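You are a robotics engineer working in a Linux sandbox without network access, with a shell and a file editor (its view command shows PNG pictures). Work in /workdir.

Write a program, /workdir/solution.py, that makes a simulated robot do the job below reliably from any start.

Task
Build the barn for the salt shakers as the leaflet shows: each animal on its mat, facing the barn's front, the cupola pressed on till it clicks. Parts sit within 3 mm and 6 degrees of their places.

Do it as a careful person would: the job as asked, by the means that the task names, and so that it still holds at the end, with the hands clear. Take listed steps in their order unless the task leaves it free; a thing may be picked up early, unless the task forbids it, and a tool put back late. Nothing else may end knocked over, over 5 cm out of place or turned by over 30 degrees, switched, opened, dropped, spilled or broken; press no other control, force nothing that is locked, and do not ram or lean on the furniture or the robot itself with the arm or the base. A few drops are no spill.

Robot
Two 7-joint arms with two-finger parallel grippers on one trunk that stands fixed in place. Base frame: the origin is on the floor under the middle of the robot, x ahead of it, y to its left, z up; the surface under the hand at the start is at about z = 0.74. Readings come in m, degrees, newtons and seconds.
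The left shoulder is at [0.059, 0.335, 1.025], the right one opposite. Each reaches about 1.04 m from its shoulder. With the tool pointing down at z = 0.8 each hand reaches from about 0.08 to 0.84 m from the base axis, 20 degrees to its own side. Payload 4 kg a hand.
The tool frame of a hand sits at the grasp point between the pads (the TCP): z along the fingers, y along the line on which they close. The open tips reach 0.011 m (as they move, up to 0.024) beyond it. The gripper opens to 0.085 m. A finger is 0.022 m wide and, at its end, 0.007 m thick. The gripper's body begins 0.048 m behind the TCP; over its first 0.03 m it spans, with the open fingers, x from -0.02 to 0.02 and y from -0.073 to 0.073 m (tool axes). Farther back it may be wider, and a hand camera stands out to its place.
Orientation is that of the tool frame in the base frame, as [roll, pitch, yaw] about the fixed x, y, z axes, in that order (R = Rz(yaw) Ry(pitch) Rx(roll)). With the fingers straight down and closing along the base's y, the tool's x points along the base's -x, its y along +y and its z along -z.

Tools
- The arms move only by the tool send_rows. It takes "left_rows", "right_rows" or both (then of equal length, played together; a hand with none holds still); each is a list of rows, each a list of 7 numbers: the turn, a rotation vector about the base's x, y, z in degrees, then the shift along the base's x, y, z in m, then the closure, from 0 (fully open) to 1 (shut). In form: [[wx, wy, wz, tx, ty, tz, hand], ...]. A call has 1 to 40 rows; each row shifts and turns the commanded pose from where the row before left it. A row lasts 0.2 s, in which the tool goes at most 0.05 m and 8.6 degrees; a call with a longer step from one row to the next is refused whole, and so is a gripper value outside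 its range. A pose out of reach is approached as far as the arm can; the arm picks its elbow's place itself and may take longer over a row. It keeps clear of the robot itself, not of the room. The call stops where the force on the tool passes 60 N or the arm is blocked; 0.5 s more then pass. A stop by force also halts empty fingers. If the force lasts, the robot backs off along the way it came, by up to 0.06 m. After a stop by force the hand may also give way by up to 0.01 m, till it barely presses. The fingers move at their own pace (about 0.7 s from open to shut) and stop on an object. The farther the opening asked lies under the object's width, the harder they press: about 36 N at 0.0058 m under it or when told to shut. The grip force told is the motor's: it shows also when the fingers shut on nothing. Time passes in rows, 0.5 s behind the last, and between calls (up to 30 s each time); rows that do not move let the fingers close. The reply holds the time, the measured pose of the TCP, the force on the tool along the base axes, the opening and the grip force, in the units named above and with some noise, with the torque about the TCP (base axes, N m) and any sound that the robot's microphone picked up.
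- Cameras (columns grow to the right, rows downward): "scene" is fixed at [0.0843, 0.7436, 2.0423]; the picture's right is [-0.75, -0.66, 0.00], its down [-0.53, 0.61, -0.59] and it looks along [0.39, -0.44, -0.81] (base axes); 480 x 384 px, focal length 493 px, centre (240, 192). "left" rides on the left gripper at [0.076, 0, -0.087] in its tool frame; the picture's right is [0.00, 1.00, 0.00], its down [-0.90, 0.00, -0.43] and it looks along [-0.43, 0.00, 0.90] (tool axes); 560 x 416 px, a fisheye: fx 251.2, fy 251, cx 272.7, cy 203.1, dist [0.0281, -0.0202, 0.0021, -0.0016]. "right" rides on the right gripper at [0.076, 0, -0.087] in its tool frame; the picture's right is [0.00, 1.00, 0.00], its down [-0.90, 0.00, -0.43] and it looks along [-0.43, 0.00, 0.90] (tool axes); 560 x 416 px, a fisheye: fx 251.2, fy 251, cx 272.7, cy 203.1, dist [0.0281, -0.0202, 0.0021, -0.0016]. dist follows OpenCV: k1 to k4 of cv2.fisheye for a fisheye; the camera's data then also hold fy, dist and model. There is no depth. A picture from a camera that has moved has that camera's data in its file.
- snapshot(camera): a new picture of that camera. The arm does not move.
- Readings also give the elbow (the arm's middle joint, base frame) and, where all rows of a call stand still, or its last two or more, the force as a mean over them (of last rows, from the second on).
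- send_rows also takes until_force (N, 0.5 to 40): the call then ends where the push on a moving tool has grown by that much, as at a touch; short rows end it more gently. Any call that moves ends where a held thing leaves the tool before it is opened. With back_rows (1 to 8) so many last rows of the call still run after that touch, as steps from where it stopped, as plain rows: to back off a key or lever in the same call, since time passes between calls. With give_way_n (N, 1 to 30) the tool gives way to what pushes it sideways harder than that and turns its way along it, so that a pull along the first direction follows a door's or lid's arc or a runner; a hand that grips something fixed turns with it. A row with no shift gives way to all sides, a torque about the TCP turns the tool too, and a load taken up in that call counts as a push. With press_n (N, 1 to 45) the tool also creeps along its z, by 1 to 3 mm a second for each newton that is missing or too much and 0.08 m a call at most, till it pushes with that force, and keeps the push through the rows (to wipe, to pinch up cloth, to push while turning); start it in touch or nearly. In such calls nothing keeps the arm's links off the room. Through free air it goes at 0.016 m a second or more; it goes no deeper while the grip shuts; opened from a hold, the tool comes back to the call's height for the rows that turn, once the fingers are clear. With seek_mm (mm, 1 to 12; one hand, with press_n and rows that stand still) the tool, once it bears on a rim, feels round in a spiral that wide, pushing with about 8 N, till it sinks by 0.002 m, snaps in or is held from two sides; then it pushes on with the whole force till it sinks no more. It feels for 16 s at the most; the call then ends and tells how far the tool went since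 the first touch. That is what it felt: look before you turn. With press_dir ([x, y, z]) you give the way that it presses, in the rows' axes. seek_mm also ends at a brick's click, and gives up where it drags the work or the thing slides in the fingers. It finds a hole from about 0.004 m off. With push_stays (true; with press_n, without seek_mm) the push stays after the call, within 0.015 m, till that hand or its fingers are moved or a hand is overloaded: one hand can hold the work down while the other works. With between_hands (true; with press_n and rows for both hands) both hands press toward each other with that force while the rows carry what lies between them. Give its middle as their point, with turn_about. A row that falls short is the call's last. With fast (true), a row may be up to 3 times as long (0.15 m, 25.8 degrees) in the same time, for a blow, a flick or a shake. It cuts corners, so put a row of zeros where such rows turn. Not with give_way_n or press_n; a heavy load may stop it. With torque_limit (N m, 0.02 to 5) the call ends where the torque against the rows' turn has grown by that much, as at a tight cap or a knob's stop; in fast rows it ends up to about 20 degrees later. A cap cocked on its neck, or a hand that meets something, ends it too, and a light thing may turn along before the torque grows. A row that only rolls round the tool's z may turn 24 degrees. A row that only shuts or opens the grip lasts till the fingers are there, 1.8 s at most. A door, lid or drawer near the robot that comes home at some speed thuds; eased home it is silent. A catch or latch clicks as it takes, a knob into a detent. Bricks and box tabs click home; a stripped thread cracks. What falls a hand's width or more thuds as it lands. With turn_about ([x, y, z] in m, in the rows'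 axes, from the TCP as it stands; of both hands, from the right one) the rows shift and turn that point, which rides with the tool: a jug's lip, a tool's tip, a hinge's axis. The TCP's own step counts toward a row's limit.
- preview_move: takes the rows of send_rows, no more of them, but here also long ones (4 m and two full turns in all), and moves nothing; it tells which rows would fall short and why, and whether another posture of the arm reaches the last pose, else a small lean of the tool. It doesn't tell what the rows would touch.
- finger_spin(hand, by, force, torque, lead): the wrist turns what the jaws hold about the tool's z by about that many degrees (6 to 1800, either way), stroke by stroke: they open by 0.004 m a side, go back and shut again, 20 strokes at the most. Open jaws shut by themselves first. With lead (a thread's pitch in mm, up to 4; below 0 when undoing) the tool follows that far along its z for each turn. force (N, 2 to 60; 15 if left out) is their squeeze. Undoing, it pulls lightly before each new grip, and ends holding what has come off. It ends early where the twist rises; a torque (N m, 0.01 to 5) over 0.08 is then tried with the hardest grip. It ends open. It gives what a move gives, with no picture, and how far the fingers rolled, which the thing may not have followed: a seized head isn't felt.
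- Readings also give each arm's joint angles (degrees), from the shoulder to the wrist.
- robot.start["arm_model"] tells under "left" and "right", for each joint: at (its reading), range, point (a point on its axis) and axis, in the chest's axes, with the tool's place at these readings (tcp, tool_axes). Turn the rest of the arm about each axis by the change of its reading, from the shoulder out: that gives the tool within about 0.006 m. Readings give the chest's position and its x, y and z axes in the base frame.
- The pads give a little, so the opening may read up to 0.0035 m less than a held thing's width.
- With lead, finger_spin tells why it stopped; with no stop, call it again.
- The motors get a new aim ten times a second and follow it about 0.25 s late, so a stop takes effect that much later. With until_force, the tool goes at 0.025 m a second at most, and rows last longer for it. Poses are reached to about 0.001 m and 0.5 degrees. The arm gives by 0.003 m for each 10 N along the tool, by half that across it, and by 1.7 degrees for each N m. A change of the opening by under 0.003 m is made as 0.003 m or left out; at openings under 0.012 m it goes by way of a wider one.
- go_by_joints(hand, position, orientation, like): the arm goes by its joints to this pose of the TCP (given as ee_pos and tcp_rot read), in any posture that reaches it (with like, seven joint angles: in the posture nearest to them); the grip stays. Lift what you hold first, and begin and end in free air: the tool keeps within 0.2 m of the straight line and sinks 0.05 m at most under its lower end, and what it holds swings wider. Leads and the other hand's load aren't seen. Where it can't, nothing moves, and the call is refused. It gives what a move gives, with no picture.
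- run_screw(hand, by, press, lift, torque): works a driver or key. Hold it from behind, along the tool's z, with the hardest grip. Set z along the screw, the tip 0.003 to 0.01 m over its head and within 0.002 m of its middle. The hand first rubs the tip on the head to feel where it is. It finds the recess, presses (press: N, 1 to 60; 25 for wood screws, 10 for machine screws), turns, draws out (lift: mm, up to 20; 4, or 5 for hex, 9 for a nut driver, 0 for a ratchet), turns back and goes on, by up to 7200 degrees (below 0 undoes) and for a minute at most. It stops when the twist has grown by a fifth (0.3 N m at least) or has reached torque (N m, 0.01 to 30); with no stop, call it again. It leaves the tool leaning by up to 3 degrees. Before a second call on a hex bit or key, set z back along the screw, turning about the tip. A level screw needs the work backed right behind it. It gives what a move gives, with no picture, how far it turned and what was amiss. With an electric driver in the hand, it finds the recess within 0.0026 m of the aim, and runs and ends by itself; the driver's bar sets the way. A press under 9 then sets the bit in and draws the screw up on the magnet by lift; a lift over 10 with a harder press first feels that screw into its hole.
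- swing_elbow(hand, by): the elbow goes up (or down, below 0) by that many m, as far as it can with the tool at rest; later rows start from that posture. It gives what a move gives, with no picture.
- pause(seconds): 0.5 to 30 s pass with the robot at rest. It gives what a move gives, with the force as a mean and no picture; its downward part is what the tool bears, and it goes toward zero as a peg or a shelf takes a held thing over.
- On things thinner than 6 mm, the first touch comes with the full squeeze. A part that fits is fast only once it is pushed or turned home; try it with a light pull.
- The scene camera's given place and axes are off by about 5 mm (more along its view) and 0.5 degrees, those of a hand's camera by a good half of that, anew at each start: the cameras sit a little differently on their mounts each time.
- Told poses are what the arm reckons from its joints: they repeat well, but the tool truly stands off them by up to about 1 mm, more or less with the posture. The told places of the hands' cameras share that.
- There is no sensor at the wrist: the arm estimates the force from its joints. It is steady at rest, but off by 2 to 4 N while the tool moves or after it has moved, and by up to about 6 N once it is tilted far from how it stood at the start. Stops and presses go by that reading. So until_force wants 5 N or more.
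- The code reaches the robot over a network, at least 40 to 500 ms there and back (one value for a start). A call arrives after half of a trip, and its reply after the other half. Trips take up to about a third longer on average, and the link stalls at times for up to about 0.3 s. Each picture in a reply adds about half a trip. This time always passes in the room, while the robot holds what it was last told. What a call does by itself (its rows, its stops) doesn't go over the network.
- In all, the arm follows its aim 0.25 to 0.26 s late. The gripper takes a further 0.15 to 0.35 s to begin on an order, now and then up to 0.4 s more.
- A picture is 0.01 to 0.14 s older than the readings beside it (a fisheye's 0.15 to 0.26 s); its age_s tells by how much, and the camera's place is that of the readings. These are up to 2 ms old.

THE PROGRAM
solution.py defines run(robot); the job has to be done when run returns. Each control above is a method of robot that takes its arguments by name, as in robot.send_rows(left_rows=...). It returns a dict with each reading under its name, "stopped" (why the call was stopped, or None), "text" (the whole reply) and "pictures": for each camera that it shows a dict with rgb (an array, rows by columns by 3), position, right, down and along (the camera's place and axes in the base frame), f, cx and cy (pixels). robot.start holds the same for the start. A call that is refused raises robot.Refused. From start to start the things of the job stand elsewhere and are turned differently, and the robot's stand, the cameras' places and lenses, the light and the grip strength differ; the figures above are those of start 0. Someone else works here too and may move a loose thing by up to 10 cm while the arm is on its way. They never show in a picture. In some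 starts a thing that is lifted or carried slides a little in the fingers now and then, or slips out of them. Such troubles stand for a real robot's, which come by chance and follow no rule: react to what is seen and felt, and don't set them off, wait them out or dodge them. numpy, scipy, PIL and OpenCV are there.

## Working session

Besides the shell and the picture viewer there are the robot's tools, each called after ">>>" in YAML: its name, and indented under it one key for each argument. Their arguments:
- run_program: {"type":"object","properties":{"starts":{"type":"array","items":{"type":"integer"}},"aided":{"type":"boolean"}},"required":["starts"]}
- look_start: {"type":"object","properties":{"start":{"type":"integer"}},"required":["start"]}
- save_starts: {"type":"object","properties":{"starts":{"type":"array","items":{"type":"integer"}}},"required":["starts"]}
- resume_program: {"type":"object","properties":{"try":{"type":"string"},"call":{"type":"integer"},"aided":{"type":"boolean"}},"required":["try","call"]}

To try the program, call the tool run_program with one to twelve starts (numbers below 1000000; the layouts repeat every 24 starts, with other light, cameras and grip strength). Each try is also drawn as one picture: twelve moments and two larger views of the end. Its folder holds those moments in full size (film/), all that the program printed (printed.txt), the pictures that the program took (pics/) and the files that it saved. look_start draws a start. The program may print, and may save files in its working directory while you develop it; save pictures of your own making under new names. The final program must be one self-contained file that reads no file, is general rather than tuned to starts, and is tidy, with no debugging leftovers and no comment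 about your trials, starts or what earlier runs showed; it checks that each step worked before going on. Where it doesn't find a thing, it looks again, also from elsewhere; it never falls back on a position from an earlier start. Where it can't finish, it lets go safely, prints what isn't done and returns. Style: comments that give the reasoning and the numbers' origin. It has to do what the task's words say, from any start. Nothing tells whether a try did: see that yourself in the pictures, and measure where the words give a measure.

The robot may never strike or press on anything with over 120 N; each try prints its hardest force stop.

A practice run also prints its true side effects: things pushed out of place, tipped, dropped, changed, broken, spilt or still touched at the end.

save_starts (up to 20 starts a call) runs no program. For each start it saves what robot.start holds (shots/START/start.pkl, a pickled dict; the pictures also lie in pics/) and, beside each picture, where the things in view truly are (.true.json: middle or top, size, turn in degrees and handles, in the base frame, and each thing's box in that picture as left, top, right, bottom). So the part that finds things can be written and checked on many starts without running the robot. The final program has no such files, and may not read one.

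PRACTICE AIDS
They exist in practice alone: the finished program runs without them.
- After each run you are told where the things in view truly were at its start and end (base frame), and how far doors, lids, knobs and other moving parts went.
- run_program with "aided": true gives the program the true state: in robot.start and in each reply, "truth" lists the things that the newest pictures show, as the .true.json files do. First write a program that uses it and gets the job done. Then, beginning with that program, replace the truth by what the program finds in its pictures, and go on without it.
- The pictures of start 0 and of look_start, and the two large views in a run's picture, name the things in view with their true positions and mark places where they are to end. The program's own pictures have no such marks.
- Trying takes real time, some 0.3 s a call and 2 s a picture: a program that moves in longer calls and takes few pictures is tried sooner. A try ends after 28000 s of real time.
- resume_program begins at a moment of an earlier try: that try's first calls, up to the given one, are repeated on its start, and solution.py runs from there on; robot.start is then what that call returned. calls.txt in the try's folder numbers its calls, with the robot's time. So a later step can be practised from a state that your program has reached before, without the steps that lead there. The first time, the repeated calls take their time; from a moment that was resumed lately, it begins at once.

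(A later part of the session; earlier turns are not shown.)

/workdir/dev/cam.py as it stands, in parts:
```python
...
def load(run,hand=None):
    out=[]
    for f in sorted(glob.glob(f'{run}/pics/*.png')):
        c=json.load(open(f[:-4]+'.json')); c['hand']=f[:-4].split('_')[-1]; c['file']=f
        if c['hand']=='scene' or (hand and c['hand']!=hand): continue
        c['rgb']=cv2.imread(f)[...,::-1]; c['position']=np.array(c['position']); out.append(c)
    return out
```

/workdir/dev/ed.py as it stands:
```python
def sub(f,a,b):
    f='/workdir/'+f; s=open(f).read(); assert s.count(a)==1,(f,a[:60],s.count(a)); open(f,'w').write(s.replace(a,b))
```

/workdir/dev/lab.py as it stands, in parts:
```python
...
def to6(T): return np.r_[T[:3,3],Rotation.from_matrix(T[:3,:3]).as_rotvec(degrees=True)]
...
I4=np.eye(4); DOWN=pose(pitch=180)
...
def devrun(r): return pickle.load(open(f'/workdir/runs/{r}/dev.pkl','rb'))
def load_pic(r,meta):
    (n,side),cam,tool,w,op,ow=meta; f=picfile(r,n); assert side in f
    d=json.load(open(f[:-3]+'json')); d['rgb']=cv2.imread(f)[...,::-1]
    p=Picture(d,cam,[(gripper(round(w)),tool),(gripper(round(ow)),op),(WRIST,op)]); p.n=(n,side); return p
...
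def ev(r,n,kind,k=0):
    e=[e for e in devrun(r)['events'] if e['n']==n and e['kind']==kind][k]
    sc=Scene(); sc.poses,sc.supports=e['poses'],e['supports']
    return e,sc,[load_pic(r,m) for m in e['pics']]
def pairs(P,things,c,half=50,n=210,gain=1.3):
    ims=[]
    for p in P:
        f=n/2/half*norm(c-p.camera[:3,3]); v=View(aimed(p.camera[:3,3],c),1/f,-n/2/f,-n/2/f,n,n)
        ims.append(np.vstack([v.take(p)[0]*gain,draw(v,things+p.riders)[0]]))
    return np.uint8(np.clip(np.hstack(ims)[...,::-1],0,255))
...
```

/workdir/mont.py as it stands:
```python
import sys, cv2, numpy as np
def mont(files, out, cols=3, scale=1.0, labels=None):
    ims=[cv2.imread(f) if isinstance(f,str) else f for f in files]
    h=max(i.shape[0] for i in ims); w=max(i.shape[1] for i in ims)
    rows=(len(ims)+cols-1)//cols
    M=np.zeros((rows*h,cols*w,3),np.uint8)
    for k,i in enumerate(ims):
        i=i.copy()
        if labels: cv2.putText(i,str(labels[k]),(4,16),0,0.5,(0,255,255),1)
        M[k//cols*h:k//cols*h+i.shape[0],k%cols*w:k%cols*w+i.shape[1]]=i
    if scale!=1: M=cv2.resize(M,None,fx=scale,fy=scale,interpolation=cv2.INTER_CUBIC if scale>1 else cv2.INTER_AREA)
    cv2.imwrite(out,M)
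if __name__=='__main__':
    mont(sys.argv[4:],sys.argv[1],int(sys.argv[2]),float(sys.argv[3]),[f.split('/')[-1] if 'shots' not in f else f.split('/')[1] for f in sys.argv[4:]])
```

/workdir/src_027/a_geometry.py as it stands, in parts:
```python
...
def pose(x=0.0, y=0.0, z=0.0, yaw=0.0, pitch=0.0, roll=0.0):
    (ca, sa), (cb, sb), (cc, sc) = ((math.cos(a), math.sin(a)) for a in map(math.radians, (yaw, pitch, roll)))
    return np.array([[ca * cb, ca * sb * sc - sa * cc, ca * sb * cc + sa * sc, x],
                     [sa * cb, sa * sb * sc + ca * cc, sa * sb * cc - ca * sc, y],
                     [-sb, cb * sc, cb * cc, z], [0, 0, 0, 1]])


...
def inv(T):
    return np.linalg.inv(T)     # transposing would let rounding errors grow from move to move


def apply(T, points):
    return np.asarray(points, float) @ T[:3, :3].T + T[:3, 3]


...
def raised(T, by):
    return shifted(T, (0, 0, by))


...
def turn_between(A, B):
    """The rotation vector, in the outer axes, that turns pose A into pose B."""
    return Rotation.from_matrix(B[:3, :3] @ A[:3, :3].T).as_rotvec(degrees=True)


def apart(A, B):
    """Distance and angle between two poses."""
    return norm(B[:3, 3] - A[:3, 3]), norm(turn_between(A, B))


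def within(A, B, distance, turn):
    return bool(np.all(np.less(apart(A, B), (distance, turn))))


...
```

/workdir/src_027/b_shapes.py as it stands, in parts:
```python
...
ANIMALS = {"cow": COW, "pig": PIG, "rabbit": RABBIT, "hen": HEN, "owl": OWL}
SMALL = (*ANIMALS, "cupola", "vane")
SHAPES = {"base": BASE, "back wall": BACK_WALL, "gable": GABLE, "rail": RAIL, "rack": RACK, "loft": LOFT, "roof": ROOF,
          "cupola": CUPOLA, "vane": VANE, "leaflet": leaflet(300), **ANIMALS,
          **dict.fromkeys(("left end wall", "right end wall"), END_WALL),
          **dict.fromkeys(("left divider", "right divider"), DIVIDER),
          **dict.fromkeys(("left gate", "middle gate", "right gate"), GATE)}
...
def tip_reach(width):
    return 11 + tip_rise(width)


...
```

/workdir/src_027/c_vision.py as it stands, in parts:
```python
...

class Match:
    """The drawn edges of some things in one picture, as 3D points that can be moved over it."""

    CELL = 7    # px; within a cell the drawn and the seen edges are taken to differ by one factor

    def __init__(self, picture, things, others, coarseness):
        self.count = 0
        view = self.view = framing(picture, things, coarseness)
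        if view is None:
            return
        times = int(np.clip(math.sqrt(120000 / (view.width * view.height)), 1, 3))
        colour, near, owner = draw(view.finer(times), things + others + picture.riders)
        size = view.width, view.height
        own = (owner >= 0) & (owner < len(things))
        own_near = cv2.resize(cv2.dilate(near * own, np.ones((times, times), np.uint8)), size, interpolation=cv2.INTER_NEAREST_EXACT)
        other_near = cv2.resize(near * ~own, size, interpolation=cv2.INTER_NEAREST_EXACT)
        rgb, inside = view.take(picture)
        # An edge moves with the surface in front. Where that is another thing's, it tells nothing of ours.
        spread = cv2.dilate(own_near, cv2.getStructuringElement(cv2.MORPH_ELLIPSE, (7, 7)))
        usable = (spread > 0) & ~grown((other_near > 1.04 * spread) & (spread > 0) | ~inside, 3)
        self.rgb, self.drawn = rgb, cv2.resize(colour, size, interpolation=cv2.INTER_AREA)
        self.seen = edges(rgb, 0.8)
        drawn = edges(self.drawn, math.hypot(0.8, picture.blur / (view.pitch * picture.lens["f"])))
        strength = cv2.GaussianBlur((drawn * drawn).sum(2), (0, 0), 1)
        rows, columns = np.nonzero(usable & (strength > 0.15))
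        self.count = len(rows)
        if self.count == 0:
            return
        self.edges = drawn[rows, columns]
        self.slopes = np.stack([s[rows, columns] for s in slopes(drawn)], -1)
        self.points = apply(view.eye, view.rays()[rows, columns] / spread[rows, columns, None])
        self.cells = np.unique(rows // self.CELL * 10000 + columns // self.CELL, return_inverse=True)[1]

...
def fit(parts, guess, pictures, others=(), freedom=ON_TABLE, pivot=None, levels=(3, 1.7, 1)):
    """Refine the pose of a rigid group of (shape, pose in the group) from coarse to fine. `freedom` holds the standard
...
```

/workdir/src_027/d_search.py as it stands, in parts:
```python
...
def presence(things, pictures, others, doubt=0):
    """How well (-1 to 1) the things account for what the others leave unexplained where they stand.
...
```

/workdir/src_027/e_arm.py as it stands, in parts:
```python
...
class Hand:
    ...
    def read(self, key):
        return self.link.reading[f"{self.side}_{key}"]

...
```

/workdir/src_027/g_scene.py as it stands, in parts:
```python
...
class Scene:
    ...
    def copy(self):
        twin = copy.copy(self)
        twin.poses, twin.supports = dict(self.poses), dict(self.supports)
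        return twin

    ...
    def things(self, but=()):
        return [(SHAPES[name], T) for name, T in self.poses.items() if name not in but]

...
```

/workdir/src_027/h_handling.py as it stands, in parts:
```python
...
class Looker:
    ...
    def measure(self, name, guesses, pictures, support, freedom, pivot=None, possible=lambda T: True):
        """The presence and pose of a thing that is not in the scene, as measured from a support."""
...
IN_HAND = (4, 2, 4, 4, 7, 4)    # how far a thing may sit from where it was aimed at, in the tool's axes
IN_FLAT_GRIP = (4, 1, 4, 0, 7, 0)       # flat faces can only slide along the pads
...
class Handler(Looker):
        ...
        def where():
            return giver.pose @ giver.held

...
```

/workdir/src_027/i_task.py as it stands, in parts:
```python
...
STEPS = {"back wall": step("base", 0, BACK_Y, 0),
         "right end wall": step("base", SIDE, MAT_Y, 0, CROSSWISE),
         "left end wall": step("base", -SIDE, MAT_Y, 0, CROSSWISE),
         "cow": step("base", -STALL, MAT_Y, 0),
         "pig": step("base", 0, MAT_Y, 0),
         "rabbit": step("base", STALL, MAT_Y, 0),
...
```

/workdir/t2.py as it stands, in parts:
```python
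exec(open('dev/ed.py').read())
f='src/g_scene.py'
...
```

View /workdir/v/a.png

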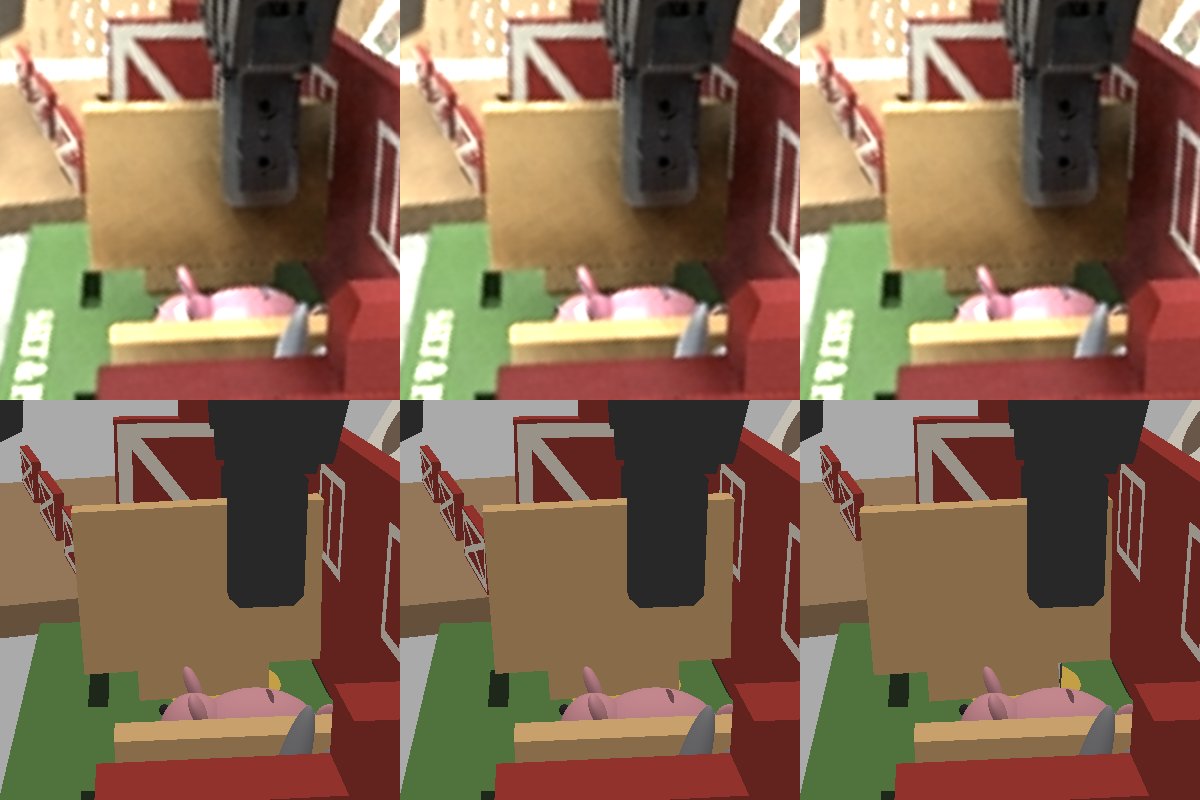

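```bash
cd /workdir; cat > t.py <<'F'
exec(open('dev/lab.py').read())
r='027_start124'
e,sc,P=ev(r,328,'measure'); T=e['T']; sh=SHAPES['left divider']
G=sc.poses['base']@STEPS['left divider'].places[1]; G=raised(G,26)@pose(7,0,0)
G=G if G[0,3]<592 else G@pose(-14)
print(G.round(1))
a=pairs(P[:1],sc.things()+[(sh,T)],apply(T,sh.middle),half=50,n=400,gain=1.8)
b=pairs(P[:1],sc.things()+[(sh,G)],apply(T,sh.middle),half=50,n=400,gain=1.8)
cv2.imwrite('/workdir/v/a.png',np.hstack([a,b]))
tool=e['pics'][0][2]; th=[(sh,I4)]; piv=tool@pose(z=15)
def show(t,U,s): print(t,(inv(G)@U)[:3,3].round(1),turn_between(G,U).round(1),round(s,2),[round(presence([(sh,U)],[p],sc.things()),2) for p in P])
show('G',G,0); show('T',T,0)
for name,pp in (('both',P),('left',P[:1]),('right',P[1:])):
    U=G
    for lv in (5,3,1.7,1):
        f=fit(th,U,pp,sc.things(),IN_FLAT_GRIP,piv,levels=(lv,)); U=f.pose; show(name+str(lv),U,f.score)
F
python t.py
```

```text
[[ -1.   -0.    0.  589. ]
 [  0.   -1.   -0.  -28.2]
 [ -0.    0.    1.  786. ]
 [  0.    0.    0.    1. ]]
G [0. 0. 0.] [0. 0. 0.] 0 [np.float64(0.63), np.float64(0.74)]
T [ 3.3 -0.4  1.4] [-0.  -1.7  0.4] 0 [np.float64(0.41), np.float64(0.73)]
both5 [ 0.2  0.  -0.4] [ 0.  -0.6 -0. ] 0.87 [np.float64(0.66), np.float64(0.73)]
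both3 [2.1 0.  0.2] [ 0.  -0.9 -0. ] 0.69 [np.float64(0.55), np.float64(0.74)]
both1.7 [3.4 0.1 0.9] [ 0.  -1.4 -0. ] 0.59 [np.float64(0.45), np.float64(0.74)]
both1 [5.  0.3 1.3] [ 0.  -1.6 -0. ] 0.47 [np.float64(0.42), np.float64(0.69)]
left5 [0. 0. 0.] [0. 0. 0.] 0 [np.float64(0.63), np.float64(0.74)]
left3 [-0.1  0.1 -0.2] [ 0. -0. -0.] 0.49 [np.float64(0.64), np.float64(0.74)]
left1.7 [ 0.1  0.2 -1. ] [ 0.  -0.7 -0. ] 0.75 [np.float64(0.71), np.float64(0.72)]
left1 [ 0.8  0.3 -0.8] [ 0.  -0.5 -0. ] 0.75 [np.float64(0.69), np.float64(0.74)]
right5 [ 0.2  0.  -0.4] [ 0.  -0.6 -0. ] 0.87 [np.float64(0.66), np.float64(0.73)]
right3 [ 2.1 -0.   0.3] [ 0.  -0.9 -0. ] 0.8 [np.float64(0.53), np.float64(0.74)]
right1.7 [ 3.3 -0.1  1. ] [ 0.  -1.6 -0. ] 0.69 [np.float64(0.4), np.float64(0.73)]
right1 [ 5.  -0.1  1.2] [ 0.  -1.7 -0. ] 0.5 [np.float64(0.38), np.float64(0.69)]
```

View /workdir/v/a.png

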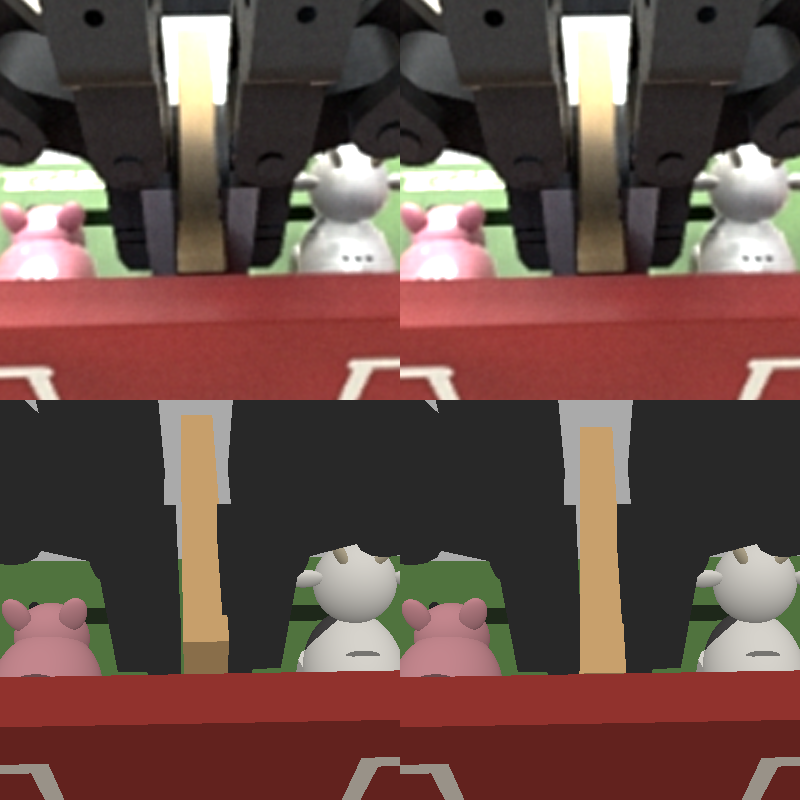

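```bash
cd /workdir; grep -n "def measure" -B2 -A22 dev/*.py | grep -v "^dev/mock" | head -70; grep -n "^def presence" -A42 src/d_search.py; head -12 dev/lab.py
```

```text
113:def presence(things, pictures, others, doubt=0):
114-    """How well (-1 to 1) the things account for what the others leave unexplained where they stand.
115-    The less of them the pictures show, the nearer this is to `doubt`."""
116-    sums = np.zeros(3)
117-    for picture in pictures:
118-        view = framing(picture, things, 1.5)
119-        if view is None:
120-            continue
121-        rgb, inside = view.take(picture)
122-        (without, _, _), (colour, _, owner) = (draw(view, picture.riders + others + more) for more in ([], things))
123-        seen, without, drawn = edges(rgb, 0.8), edges(without, 1.1), edges(colour, 1.1)
124-        change = ((drawn - without) ** 2).sum(2) > 0.05
125-        change &= ~grown(~inside | (owner >= 0) & (owner < len(picture.riders)), 2)
126-        seen, drawn = (seen - 0.8 * without)[change], (drawn - without)[change]
127-        sums += (seen * drawn).sum(), (seen * seen).sum(), (drawn * drawn).sum()
128-    # The 25 is the strength of a few mm of edge: a scrap that happens to fit proves nothing.
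129-    return (sums[0] + 25 * doubt) / math.sqrt((sums[1] + 25) * (sums[2] + 25))
"dev helpers on top of the src pieces"
import glob,pickle,json,sys,time,os
os.environ.setdefault('OMP_NUM_THREADS','1'); os.environ.setdefault('OPENBLAS_NUM_THREADS','1')
sys.path.insert(0,'/workdir')
for _f in sorted(glob.glob('/workdir/src/*.py')): exec(compile(open(_f).read(),_f,'exec'))
from mont import mont
np.set_printoptions(precision=2,suppress=True,linewidth=200)
def told_cam(c):
    R=np.array([c['right'],c['down'],c['along']]).T; U,_,V=np.linalg.svd(R)
    return frame(np.array(c['position'])*1000,U@V)
def d6(d): return frame(d[:3],spin(np.array(d[3:6],float)))
def to6(T): return np.r_[T[:3,3],Rotation.from_matrix(T[:3,:3]).as_rotvec(degrees=True)]
```

```bash
cd /workdir; ls dev; cat build.py; grep -n "measure" -A8 dev/hooks.py 2>/dev/null | head -50
```

```text
basepath.py
bench.py
bp.sh
brief.py
c15l.npy
c15r.npy
calib.pkl
cam.py
data.py
ed.py
fail.py
fit_animal.py
gp.pkl
grip0.py
jitter.py
lab.py
layouts
mock.py
overlay.py
posture.py
pres.py
rand.py
s_cow.out
s_cow.txt
s_cupola.out
s_cupola.txt
s_hen.out
s_hen.txt
s_loft.out
s_loft.txt
s_owl.out
s_owl.txt
s_pig.out
s_pig.txt
s_rabbit.out
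s_rabbit.txt
s_rack.txt
s_roof.out
s_roof.txt
s_vane.out
s_vane.txt
seeds.py
slides.py
stocks.py
survey_test.py
test_draw.py
test_vane.py
trace.py
x1.py
x2.py
x3.py
x4.py
x5.py
xlib.py
"python build.py [dev [stop=NAME] [test=NAME] [resume=RUN:KEY[:k]]]"
import sys,glob,pickle,base64
s=''.join(open(f).read() for f in sorted(glob.glob('/workdir/src/*.py')))
a=dict(x.split('=') for x in sys.argv[2:])
if sys.argv[1:2]==['dev']:
    o=open('/workdir/dev/overlay.py').read()
    if 'stop' in a: o=o.replace('_STOP = None','_STOP = %r'%a['stop'])
    if 'drops' in a: o=o.replace('_DROPS = None','_DROPS = '+a['drops'])
    if 'test' in a: o=o.replace('_TEST = None','_TEST = %r'%open('/workdir/dev/test_%s.py'%a['test']).read())
    if 'resume' in a:
        run,key,*k=a['resume'].split(':'); c=pickle.load(open(f'/workdir/runs/{run}/dev.pkl','rb'))['ckpt']
        item=[i for i in c.items() if i[0][1]==key][int(k[0]) if k else 0]; print('resume at call',item[0][0])
        o=o.replace('_RESUME = None','_RESUME = %r'%base64.b64encode(pickle.dumps(item)).decode())
    s+=o
open('/workdir/solution.py','w').write(s); compile(s,'solution.py','exec'); print(len(s.splitlines()),'lines')
```

```bash
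cd /workdir; cat dev/overlay.py | cut -c1-240; cat dev/slides.py | cut -c1-200
```

```text
# ---- development overlay ----
import pickle, base64, traceback, time as _time
np.set_printoptions(precision=1, suppress=True, linewidth=250)
_D = dict(n=0, t=0.0, truth={}, events=[], ckpt={}, f=None, b=None, pres=[])
def _log(*a):
    print('%4d %6.1f' % (_D['n'], _D['t']), *a, file=_D['f'], flush=True)
def _six(T): return np.r_[T[:3, 3], Rotation.from_matrix(T[:3, :3]).as_rotvec(degrees=True)]
def _xyy(T): return np.array([*T[:3, 3], heading(T)])
class _Spy:
    def __init__(s, r): s._r = r; s.start = r.start; s.Refused = r.Refused
    def __getattr__(s, k):
        f = getattr(s._r, k)
        def g(**a):
            try: r = f(**a)
            except s._r.Refused as e: _D['n'] += 1; _log('REFUSED', k, e); raise
            _D['n'] += 1; _D['t'] = r.get('time', _D['t'])
            for t in r.get('truth') or []: _D['truth'].setdefault(t['name'], []).append((_D['n'], np.array(t['centre']) * 1000, t.get('yaw')))
            if k == 'snapshot': r['pictures'][a['camera']]['n'] = (_D['n'], a['camera']); return r
            h = 'left' if 'left_rows' in a or a.get('hand') == 'left' else 'right'
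            extra = [l for l in r['text'].splitlines() if not l.startswith(('left_', 'right_', 'time', 'chest')) and l.strip() and 'joints allow' not in l]
            _log('   .', h[0], k if k != 'send_rows' else len(a[h + '_rows']), {x: y for x, y in a.items() if x in ('until_force', 'press_n', 'seek_mm')} or '', np.array(r[h + '_ee_pos']) * 1000,
                 'F', np.array(r[h + '_ft_force']), 'w%.1f' % (r[h + '_width'] * 1000), 'q', np.round(r[h + '_joint angles']).astype(int), ' | '.join(extra)[:300])
            return r
        return g
def _wrap(cls, name, after=None, before=None):
    old = getattr(cls, name)
    def new(self, *a, **k):
        c = before(self, *a, **k) if before else None
        try: r = old(self, *a, **k)
        except Setback as e: _log('!!', name, e); raise
        if after: after(self, r, c, *a, **k)
        return r
    setattr(cls, name, new)
_presence = presence
def presence(*a, **k):
    p = _presence(*a, **k); _D['pres'].append(p); return p
_hp = Hand.picture
def _picture(self, shot=None):
    shot = shot or self.snapshot(); p = _hp(self, shot); p.n = shot[0].get('n'); o = _D['b'].other(self)
    p.meta = (p.n, p.camera, shot[1], self.width, o.pose, o.width); return p
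Hand.picture = _picture
def _event(kind, name, T, pictures, **more):
    b = _D['b']; _D['events'].append(dict(kind=kind, name=name, T=T, n=_D['n'], pics=[p.meta for p in pictures], poses=dict(b.scene.poses), supports=dict(b.scene.supports), loads=[(h.load, h.pose @ h.held) for h in b.hands if h.load], **mor
def _refit(s, r, T0, name, pictures, *a, **k):
    _log('refit', name, r, 'p%.2f' % _D['pres'][-1], 'moved', _xyy(inv(T0) @ s.poses[name]), 'at', _xyy(s.poses[name])); _event('refit', name, T0, pictures)
_wrap(Scene, 'refit', _refit, lambda s, name, *a, **k: s.poses[name])
_wrap(Scene, 'shows', lambda s, r, c, name, *a: _log('shows', name, r, 'p%.2f' % _D['pres'][-1]))
def _search(s, r, c, name, pictures, *a):
    _log('search', name, a[-1:], 'p%.2f' % r[0], None if r[1] is None else (_xyy(r[1]), r[1][2, :3]), 'cpu %.0f' % (_time.process_time() - c)); _event('search', name, r[1], pictures)
for _m in ('search', 'search_fallen'): _wrap(Scene, _m, _search, lambda *a: _time.process_time())
_wrap(Scene, 'take_stock', None, lambda s, name, pictures, reach: _event('stock', name, s.poses[name], pictures))
def _guess(s, name, guesses, pictures):
    T = next((h.pose @ h.held for h in s.hands if h.load == name), guesses[0]); _event('guess', name, T, pictures); return T
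def _measure(s, r, c, name, guesses, pictures, support, *a):
    r = r[1]
    rel = _six(inv(s.scene.poses['base'] @ STEPS[name].places[0]) @ r) if support else ''
    _log('measure', name, 'views', [p.n[0] for p in pictures], 'p%.2f' % _D['pres'][-1], 'shift', _six(inv(c) @ r), 'rel', rel); _event('measure', name, r, pictures)
_wrap(Looker, 'measure', _measure, lambda s, name, guesses, pictures, *a: _guess(s, name, guesses, pictures))
_wrap(Handler, 'lower', lambda s, r, c, h, tool, *a: _log('lower', r, 'above %.1f' % (h.pose - tool)[2, 3]))
def _grip(s, name, where, hand, grasp, way):
    _log('GRIP', name, hand.side, 'tip', apply(grasp.tool, (0, 0, tip_reach(grasp.width))), 'w %.1f' % grasp.width, 'lean %.0f' % angle((where() @ grasp.tool)[:3, 2], (0, 0, -1)), 'open %.0f margin %.1f' % way[:2])
_wrap(Handler, 'grip', None, _grip)
_wrap(Handler, 'plan', lambda s, r, c, name, goals, **k: _log('plan', name, r and ('%.1f' % r.cost, r.hand.side, r.then and r.meeting[:3, 3]), k or '', 'cpu %.0f' % (_time.process_time() - c)), lambda *a, **k: _time.process_time())
_wrap(Handler, 'recover', None, lambda s, e: (_log('!!!!! RECOVER', s.job, e), _checkpoint(s, 'recover', e)))
def _state(b):
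    hands = [{k: tuple(v) if k == 'grasp' and v else v for k, v in h.__dict__.items() if k not in ('link', 'arm')} for h in b.hands]
    return dict(scene=b.scene.__dict__, hands=hands, own={k: v for k, v in b.__dict__.items() if k not in ('link', 'hands', 'scene', 'errand') and not callable(v)}, clicks=b.link.clicks)
def _save():
    pickle.dump({k: _D[k] for k in ('truth', 'events', 'ckpt')}, open('dev.pkl', 'wb'))
def _checkpoint(s, key, e=None):
    st = _state(s)
    if isinstance(e, Missing): st['missing'] = (e.name, e.last)
    _D['ckpt'].setdefault((_D['n'], key), pickle.dumps(st)); _save()
def _job(title):
    def before(s, *a):
        key = a[0] if a else title
        if not (a and key in s.scene.poses and s.in_place(key)):
            if key == _STOP: raise SystemExit
            _checkpoint(s, key); _log('=====', key)
    return before
_DROPS = None
_send = Hand.send
def _dropping(self, path, **o):
    if self.load and _D.get('drop') is not None and 'press_n' not in o and not _D['b'].other(self).load:
        d = np.cumsum([apart(A, B)[0] for A, B in zip([self.aim, *path], path)])
        if d[-1] > _D['drop']:
            k = int(np.argmax(d > _D['drop'])); _D['drop'] = None; _log('DROP', self.load, 'at', (path[k] @ self.held)[:3, 3])
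            if k > 30: _send(self, path[:k - 10]); path, k = path[k - 10:], 10
            part = (path + [path[-1]] * 3)[:k + 3]; wide = max(0, 1 - (self.width + 12) / OPEN)
            rows = [[*turn_between(A, B), *(B[:3, 3] - A[:3, 3]) / 1000, 1 if i < k else wide] for i, (A, B) in enumerate(zip([self.aim, *part], part))]
            for r in (rows, [[0] * 6 + [1]]): self.link.call('send_rows', **{self.side + '_rows': np.array(r, float).tolist()})
            self.aim = self.pose; self.check_load(part); raise Setback('drop failed')
        _D['drop'] -= d[-1]
    return _send(self, path, **o)
Hand.send = _dropping
def _arm_drop(s, r, c, name, *a):
    _D['drop'] = None
    if _DROPS and name not in _D['seen'] and _D['rng'].random() < _DROPS.get(name, _DROPS.get('*', 0)): _D['drop'] = _D['rng'].uniform(10, 320)
    _D['seen'].add(name)
_wrap(Handler, 'take', _arm_drop)
_RESUME = None
_STOP = None
_TEST = None
def run(robot):
    _D['f'] = open('log.txt', 'w'); t0 = _time.process_time()
    b = _D['b'] = Builder(_Spy(robot)); _D['seen'] = set(); _D['rng'] = np.random.default_rng(int(sum(p['rgb'].sum() for p in robot.start.get('pictures', {}).values())))
    for m in ('lay_base', 'fit_in', 'click_on'): _wrap(Builder, m, None, _job(m))
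    if _RESUME:
        (n, key), blob = pickle.loads(base64.b64decode(_RESUME)); st = pickle.loads(blob); _D['n'] = n
        b.scene.__dict__.update(st['scene']); b.__dict__.update(st['own']); b.link.clicks = st['clicks']
        for h, d in zip(b.hands, st['hands']): h.__dict__.update(d); h.grasp = h.grasp and Grasp(*h.grasp)
        if 'left_ee_pos' not in robot.start: b.link.call('pause', seconds=0.5)
        if 'missing' in st:
            def first():
                del b.assemble; raise Missing(st['missing'][0], 'resumed', st['missing'][1])
            b.assemble = first
    if _TEST: exec(_TEST, globals() | dict(b=b))
    try: b.build()
    except SystemExit: pass
    except Exception: print(traceback.format_exc()[-600:]); _log(traceback.format_exc())
    _save(); print('calls', _D['n'], 't %.0f' % _D['t'], 'cpu %.0f' % (_time.process_time() - t0))
"python dev/slides.py RUN... : in-hand measurements with a second (swung) hypothesis or a large shift"
import sys,re,glob,numpy as np
for r in sys.argv[1:]:
  for d in sorted(glob.glob(f'/workdir/runs/{r}*')):
    out={}; cur=None; n=0
    for l in open(d+'/log.txt'):
        if ' GRIP ' in l: cur=re.search(r'GRIP (.*) (left|right) tip',l)[1]; n+=1
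        if ' lower ' in l: cur=None
        if 'RECOVER' in l and 'slipped' in l: out[l.split()[0]]=[(f'OUT:{cur}',1)]
        m=re.search(r'measure (.*) views.*p([\d.]+) shift \[([^]]*)\]',l)
        if m and cur==m[1]:
            s=np.array(m[3].split(),float)
            out.setdefault(l.split()[0],[]).append((f'{cur} {m[2]}({" ".join("%.0f"%(x+0.001) for x in s)})',np.linalg.norm(s[:3])>3.5 or np.linalg.norm(s[3:])>6))
    print(d.split('/')[-1],n,'grips:','; '.join(k+' '+' / '.join(a for a,_ in v) for k,v in out.items() if any(b for _,b in v)))
```

```bash
cd /workdir; cat > e.py <<'F'
exec(open('dev/ed.py').read())
sub('src/c_vision.py','''        other_near = cv2.resize(near * ~own, size, interpolation=cv2.INTER_NEAREST_EXACT)
''','''        # A finger's outline must not be taken for that of what it holds, however closely it lies on it.
        ahead = np.where(owner < len(things + others), near, RID * near) * ~own
        other_near = cv2.resize(ahead, size, interpolation=cv2.INTER_NEAREST_EXACT)
''')
sub('src/c_vision.py','''class Match:''','''RID = 1.04
class Match:''')
F
python e.py; cat > dev/replay.py <<'F'
"python dev/replay.py OUT RID runs... : redo the first in-hand measurement of each carry"
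import sys; _a=sys.argv[1:]
exec(open('/workdir/dev/lab.py').read())
_pf={}
def picfile(r,n):
    if r not in _pf:
        calls=[int(l.split()[0]) for l in open(f'/workdir/runs/{r}/calls.txt') if 'snapshot' in l]
        fs=sorted((f for f in glob.glob(f'/workdir/runs/{r}/pics/*.png') if '/000_' not in f),key=lambda f:int(os.path.basename(f).split('_')[0]))
        _pf[r]=dict(zip(calls[::-1],fs[::-1]))
    return _pf[r][n]
RID=float(_a[1]); out=[]
for r in _a[2:]:
    E=[e for e in devrun(r)['events'] if e['kind'] in('guess','measure')]
    for i,e in enumerate(E[:-3]):
        name=e['name']
        if e['kind']!='guess' or name not in dict(e['loads']) or len(e['pics'])!=2 or name not in STEPS: continue
        m,g2,m2=E[i+1:i+4]
        if m['kind']!='measure' or m2['kind']!='measure' or m2['name']!=name: continue
        sc=Scene(); sc.poses,sc.supports=dict(e['poses']),dict(e['supports']); sup=STEPS[name].support
        if sup not in sc.poses or apart(e['T'],sc.poses['base']@STEPS[name].places[0])[0]>40: continue
        try: P=[load_pic(r,x) for x in e['pics']]
        except Exception: continue
        L=Looker.__new__(Looker); L.scene=sc; tool,w=e['pics'][0][2:4]
        slid=not within(e['T'],m['T'],4.5,4); start=m['T'] if slid else e['T']
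        try: p,T=L.measure(name,[start],P,sup,IN_FLAT_GRIP if name not in SMALL and w<35 else IN_HAND,tool@pose(z=tip_reach(w)-5))
        except Setback: continue
        place=min((m2['poses']['base']@x for x in STEPS[name].places),key=lambda U:apart(U,m2['T'])[1])
        # where it truly was in the hand, judged by how it came to rest
        rest=None if m2['loads'] or name not in (*ANIMALS,'vane') else to6(inv(place)@m2['T'])
        B,B0=sc.poses['base'],m['poses']['base']
        out.append(dict(r=r,n=e['n'],name=name,slid=slid,p=p,shift=to6(inv(e['T'])@T),vs_old=to6(inv(inv(B0)@m['T'])@inv(B)@T),rest=rest))
pickle.dump(out,open(_a[0],'wb'))
F
R=$(ls runs | grep ^027_ | head -8 | tr '\n' ' '); R="$R 027_start124"; time (python dev/replay.py v/rp_a.pkl 1.0 $R & python dev/replay.py v/rp_b.pkl 1.04 $R; wait)
cat > t.py <<'F'
import pickle,numpy as np,sys
np.set_printoptions(precision=2,suppress=True,linewidth=200)
for k in ('back','end wall','divider','gate','loft','gable','rail','roof','cupola','cow','pig','rabbit','hen','owl','vane'):
    for f in sys.argv[1:]:
        v=[e for e in pickle.load(open(f'v/rp_{f}.pkl','rb')) if k in e['name'] and not e['slid']]
        s=np.array([e['shift'] for e in v]); t='%-8s %s n%2d p%.2f rms %s max %s'%(k,f,len(v),np.mean([e['p'] for e in v]),np.sqrt((s**2).mean(0)),np.abs(s).max(0).round(1))
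        d=np.array([e['vs_old']-e['rest'] for e in v if e['rest'] is not None])
        print(t if not len(d) else '%-8s %s n%2d p%.2f ERR rms %s max %s'%(k,f,len(d),np.mean([e['p'] for e in v]),np.sqrt((d**2).mean(0)),np.abs(d).max(0).round(1)))
F
python t.py a b
```

```text
back     a n 8 p0.91 rms [0.9  0.74 0.65 0.   0.16 0.  ] max [1.8 1.3 0.9 0.  0.3 0. ]
back     b n 8 p0.91 rms [0.89 0.74 0.64 0.   0.17 0.  ] max [1.8 1.3 0.9 0.  0.3 0. ]
end wall a n18 p0.89 rms [0.86 0.44 0.38 0.   0.13 0.  ] max [2.  1.  0.9 0.  0.4 0. ]
end wall b n18 p0.89 rms [0.86 0.44 0.38 0.   0.13 0.  ] max [2.  1.  0.9 0.  0.4 0. ]
divider  a n20 p0.76 rms [1.03 0.7  0.55 0.   1.22 0.  ] max [2.5 1.7 2.  0.  3.  0. ]
divider  b n20 p0.76 rms [0.95 0.69 0.52 0.   1.37 0.  ] max [2.2 1.7 1.9 0.  3.2 0. ]
gate     a n27 p0.82 rms [0.65 0.52 0.97 0.17 1.2  0.23] max [1.2 1.2 3.4 0.5 3.8 1. ]
gate     b n27 p0.82 rms [0.66 0.52 0.98 0.17 1.19 0.22] max [1.2 1.2 3.5 0.5 3.7 1. ]
loft     a n10 p0.87 rms [0.64 0.53 0.67 0.29 0.06 0.01] max [0.9 1.  1.5 0.6 0.2 0. ]
loft     b n10 p0.87 rms [0.64 0.53 0.67 0.29 0.06 0.01] max [0.9 1.  1.5 0.6 0.2 0. ]
gable    a n10 p0.91 rms [0.92 0.97 2.1  0.   0.21 0.  ] max [1.7 2.8 4.  0.  0.4 0. ]
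gable    b n10 p0.91 rms [0.92 0.97 2.09 0.   0.2  0.  ] max [1.6 2.8 4.  0.  0.4 0. ]
rail     a n10 p0.84 rms [0.99 0.36 0.42 0.   0.32 0.  ] max [1.8 0.7 0.9 0.  0.8 0. ]
rail     b n10 p0.84 rms [0.99 0.35 0.41 0.   0.32 0.  ] max [1.8 0.7 0.9 0.  0.7 0. ]
roof     a n11 p0.84 rms [0.95 1.13 1.29 0.46 0.   0.  ] max [2.1 2.5 3.  1.  0.  0. ]
roof     b n11 p0.84 rms [0.95 1.13 1.29 0.45 0.   0.  ] max [2.1 2.5 3.  1.  0.  0. ]
cupola   a n 9 p0.86 rms [0.7  0.71 0.76 0.67 0.52 0.82] max [1.7 1.9 1.5 1.2 1.  1.7]
cupola   b n 9 p0.86 rms [0.69 0.7  0.74 0.68 0.5  0.84] max [1.7 1.8 1.5 1.2 0.9 1.8]
cow      a n12 p0.59 ERR rms [0.9  0.91 0.53 0.55 0.98 0.84] max [1.7 2.2 0.9 0.9 1.8 1.7]
cow      b n12 p0.59 ERR rms [0.89 0.87 0.47 0.56 0.98 0.86] max [1.7 2.  0.8 0.9 1.8 1.8]
pig      a n 9 p0.67 ERR rms [0.66 0.75 0.48 0.66 0.43 0.67] max [1.5 1.2 1.  1.  0.7 1.2]
pig      b n 9 p0.67 ERR rms [0.66 0.75 0.49 0.66 0.4  0.6 ] max [1.5 1.2 1.  1.  0.7 1.1]
rabbit   a n 9 p0.67 ERR rms [0.55 0.48 0.49 0.55 0.19 1.06] max [1.2 0.7 0.7 1.  0.3 2.4]
rabbit   b n 9 p0.67 ERR rms [0.55 0.49 0.5  0.57 0.18 1.05] max [1.2 0.8 0.7 1.  0.3 2.4]
hen      a n11 p0.52 ERR rms [0.79 0.68 0.23 0.75 0.34 1.14] max [1.5 1.2 0.6 1.1 0.8 3. ]
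hen      b n11 p0.52 ERR rms [0.79 0.63 0.24 0.76 0.33 1.14] max [1.5 1.2 0.6 1.5 0.8 3. ]
owl      a n10 p0.68 ERR rms [0.42 0.85 0.3  0.68 0.25 0.59] max [0.8 1.5 0.4 1.2 0.4 1. ]
owl      b n10 p0.68 ERR rms [0.42 0.84 0.29 0.68 0.24 0.59] max [0.8 1.5 0.4 1.2 0.4 1. ]
vane     a n 9 p0.68 ERR rms [0.39 0.43 0.5  0.56 0.43 0.94] max [1.  0.8 1.2 0.9 0.9 2.5]
vane     b n 9 p0.68 ERR rms [0.38 0.43 0.53 0.55 0.49 0.87] max [1.  0.8 1.3 1.  0.9 2.4]
real	3m3.938s
user	6m0.587s
sys	0m1.763s
```

```bash
cd /workdir; cat > t.py <<'F'
exec(open('dev/lab.py').read())
r='027_start124'
e,sc,P=ev(r,328,'guess'); G=e['T']; sh=SHAPES['left divider']
tool=e['pics'][0][2]; th=[(sh,I4)]; piv=tool@pose(z=15)
def show(t,U,s): print(t,(inv(G)@U)[:3,3].round(1),turn_between(G,U).round(1),round(s,2),[round(float(presence([(sh,U)],[p],sc.things())),2) for p in P])
for RID in (1.0,1.04):
    U=G
    for lv in (5,3,1.7,1):
        f=fit(th,U,P,sc.things(),IN_FLAT_GRIP,piv,levels=(lv,)); U=f.pose; show(str((RID,lv)),U,f.score)
ims=[]
for lv in (3,1.7):
    m=Match(P[1],[(sh,G)],sc.things(),lv); v=m.view; loc=apply(inv(v.eye),m.points); at=((loc[:,:2]/loc[:,2:]-(v.left,v.top))/v.pitch).round().astype(int)
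    a=np.uint8(np.clip(m.rgb*1.6,0,255)); b=np.uint8(np.clip(m.drawn,0,255)); c=b.copy(); c[at[:,1],at[:,0]]=(0,0,255)
    ims.append(np.hstack([cv2.resize(x[...,::-1],(400,400),interpolation=cv2.INTER_NEAREST) for x in (a,b,c)]))
cv2.imwrite('v/a.png',np.vstack(ims))
F
python t.py
```

```text
(1.0, 5) [ 0.3 -0.  -0.4] [ 0.  -0.8 -0. ] 0.89 [0.57, 0.75]
(1.0, 3) [ 2.1  0.  -0.1] [ 0. -1. -0.] 0.68 [0.43, 0.74]
(1.0, 1.7) [3.4 0.2 0. ] [ 0.  -1.4 -0. ] 0.57 [0.42, 0.71]
(1.0, 1) [5.4 0.4 0.1] [ 0.  -1.2 -0. ] 0.47 [0.41, 0.68]
(1.04, 5) [ 0.2  0.  -0.4] [ 0.  -0.7 -0. ] 0.9 [0.58, 0.76]
(1.04, 3) [ 1.9  0.  -0. ] [ 0.  -0.9 -0. ] 0.73 [0.43, 0.76]
(1.04, 1.7) [3.3 0.2 0.1] [ 0.  -1.4 -0. ] 0.59 [0.43, 0.72]
(1.04, 1) [4.8 0.4 0.3] [ 0.  -1.6 -0. ] 0.47 [0.43, 0.68]
```

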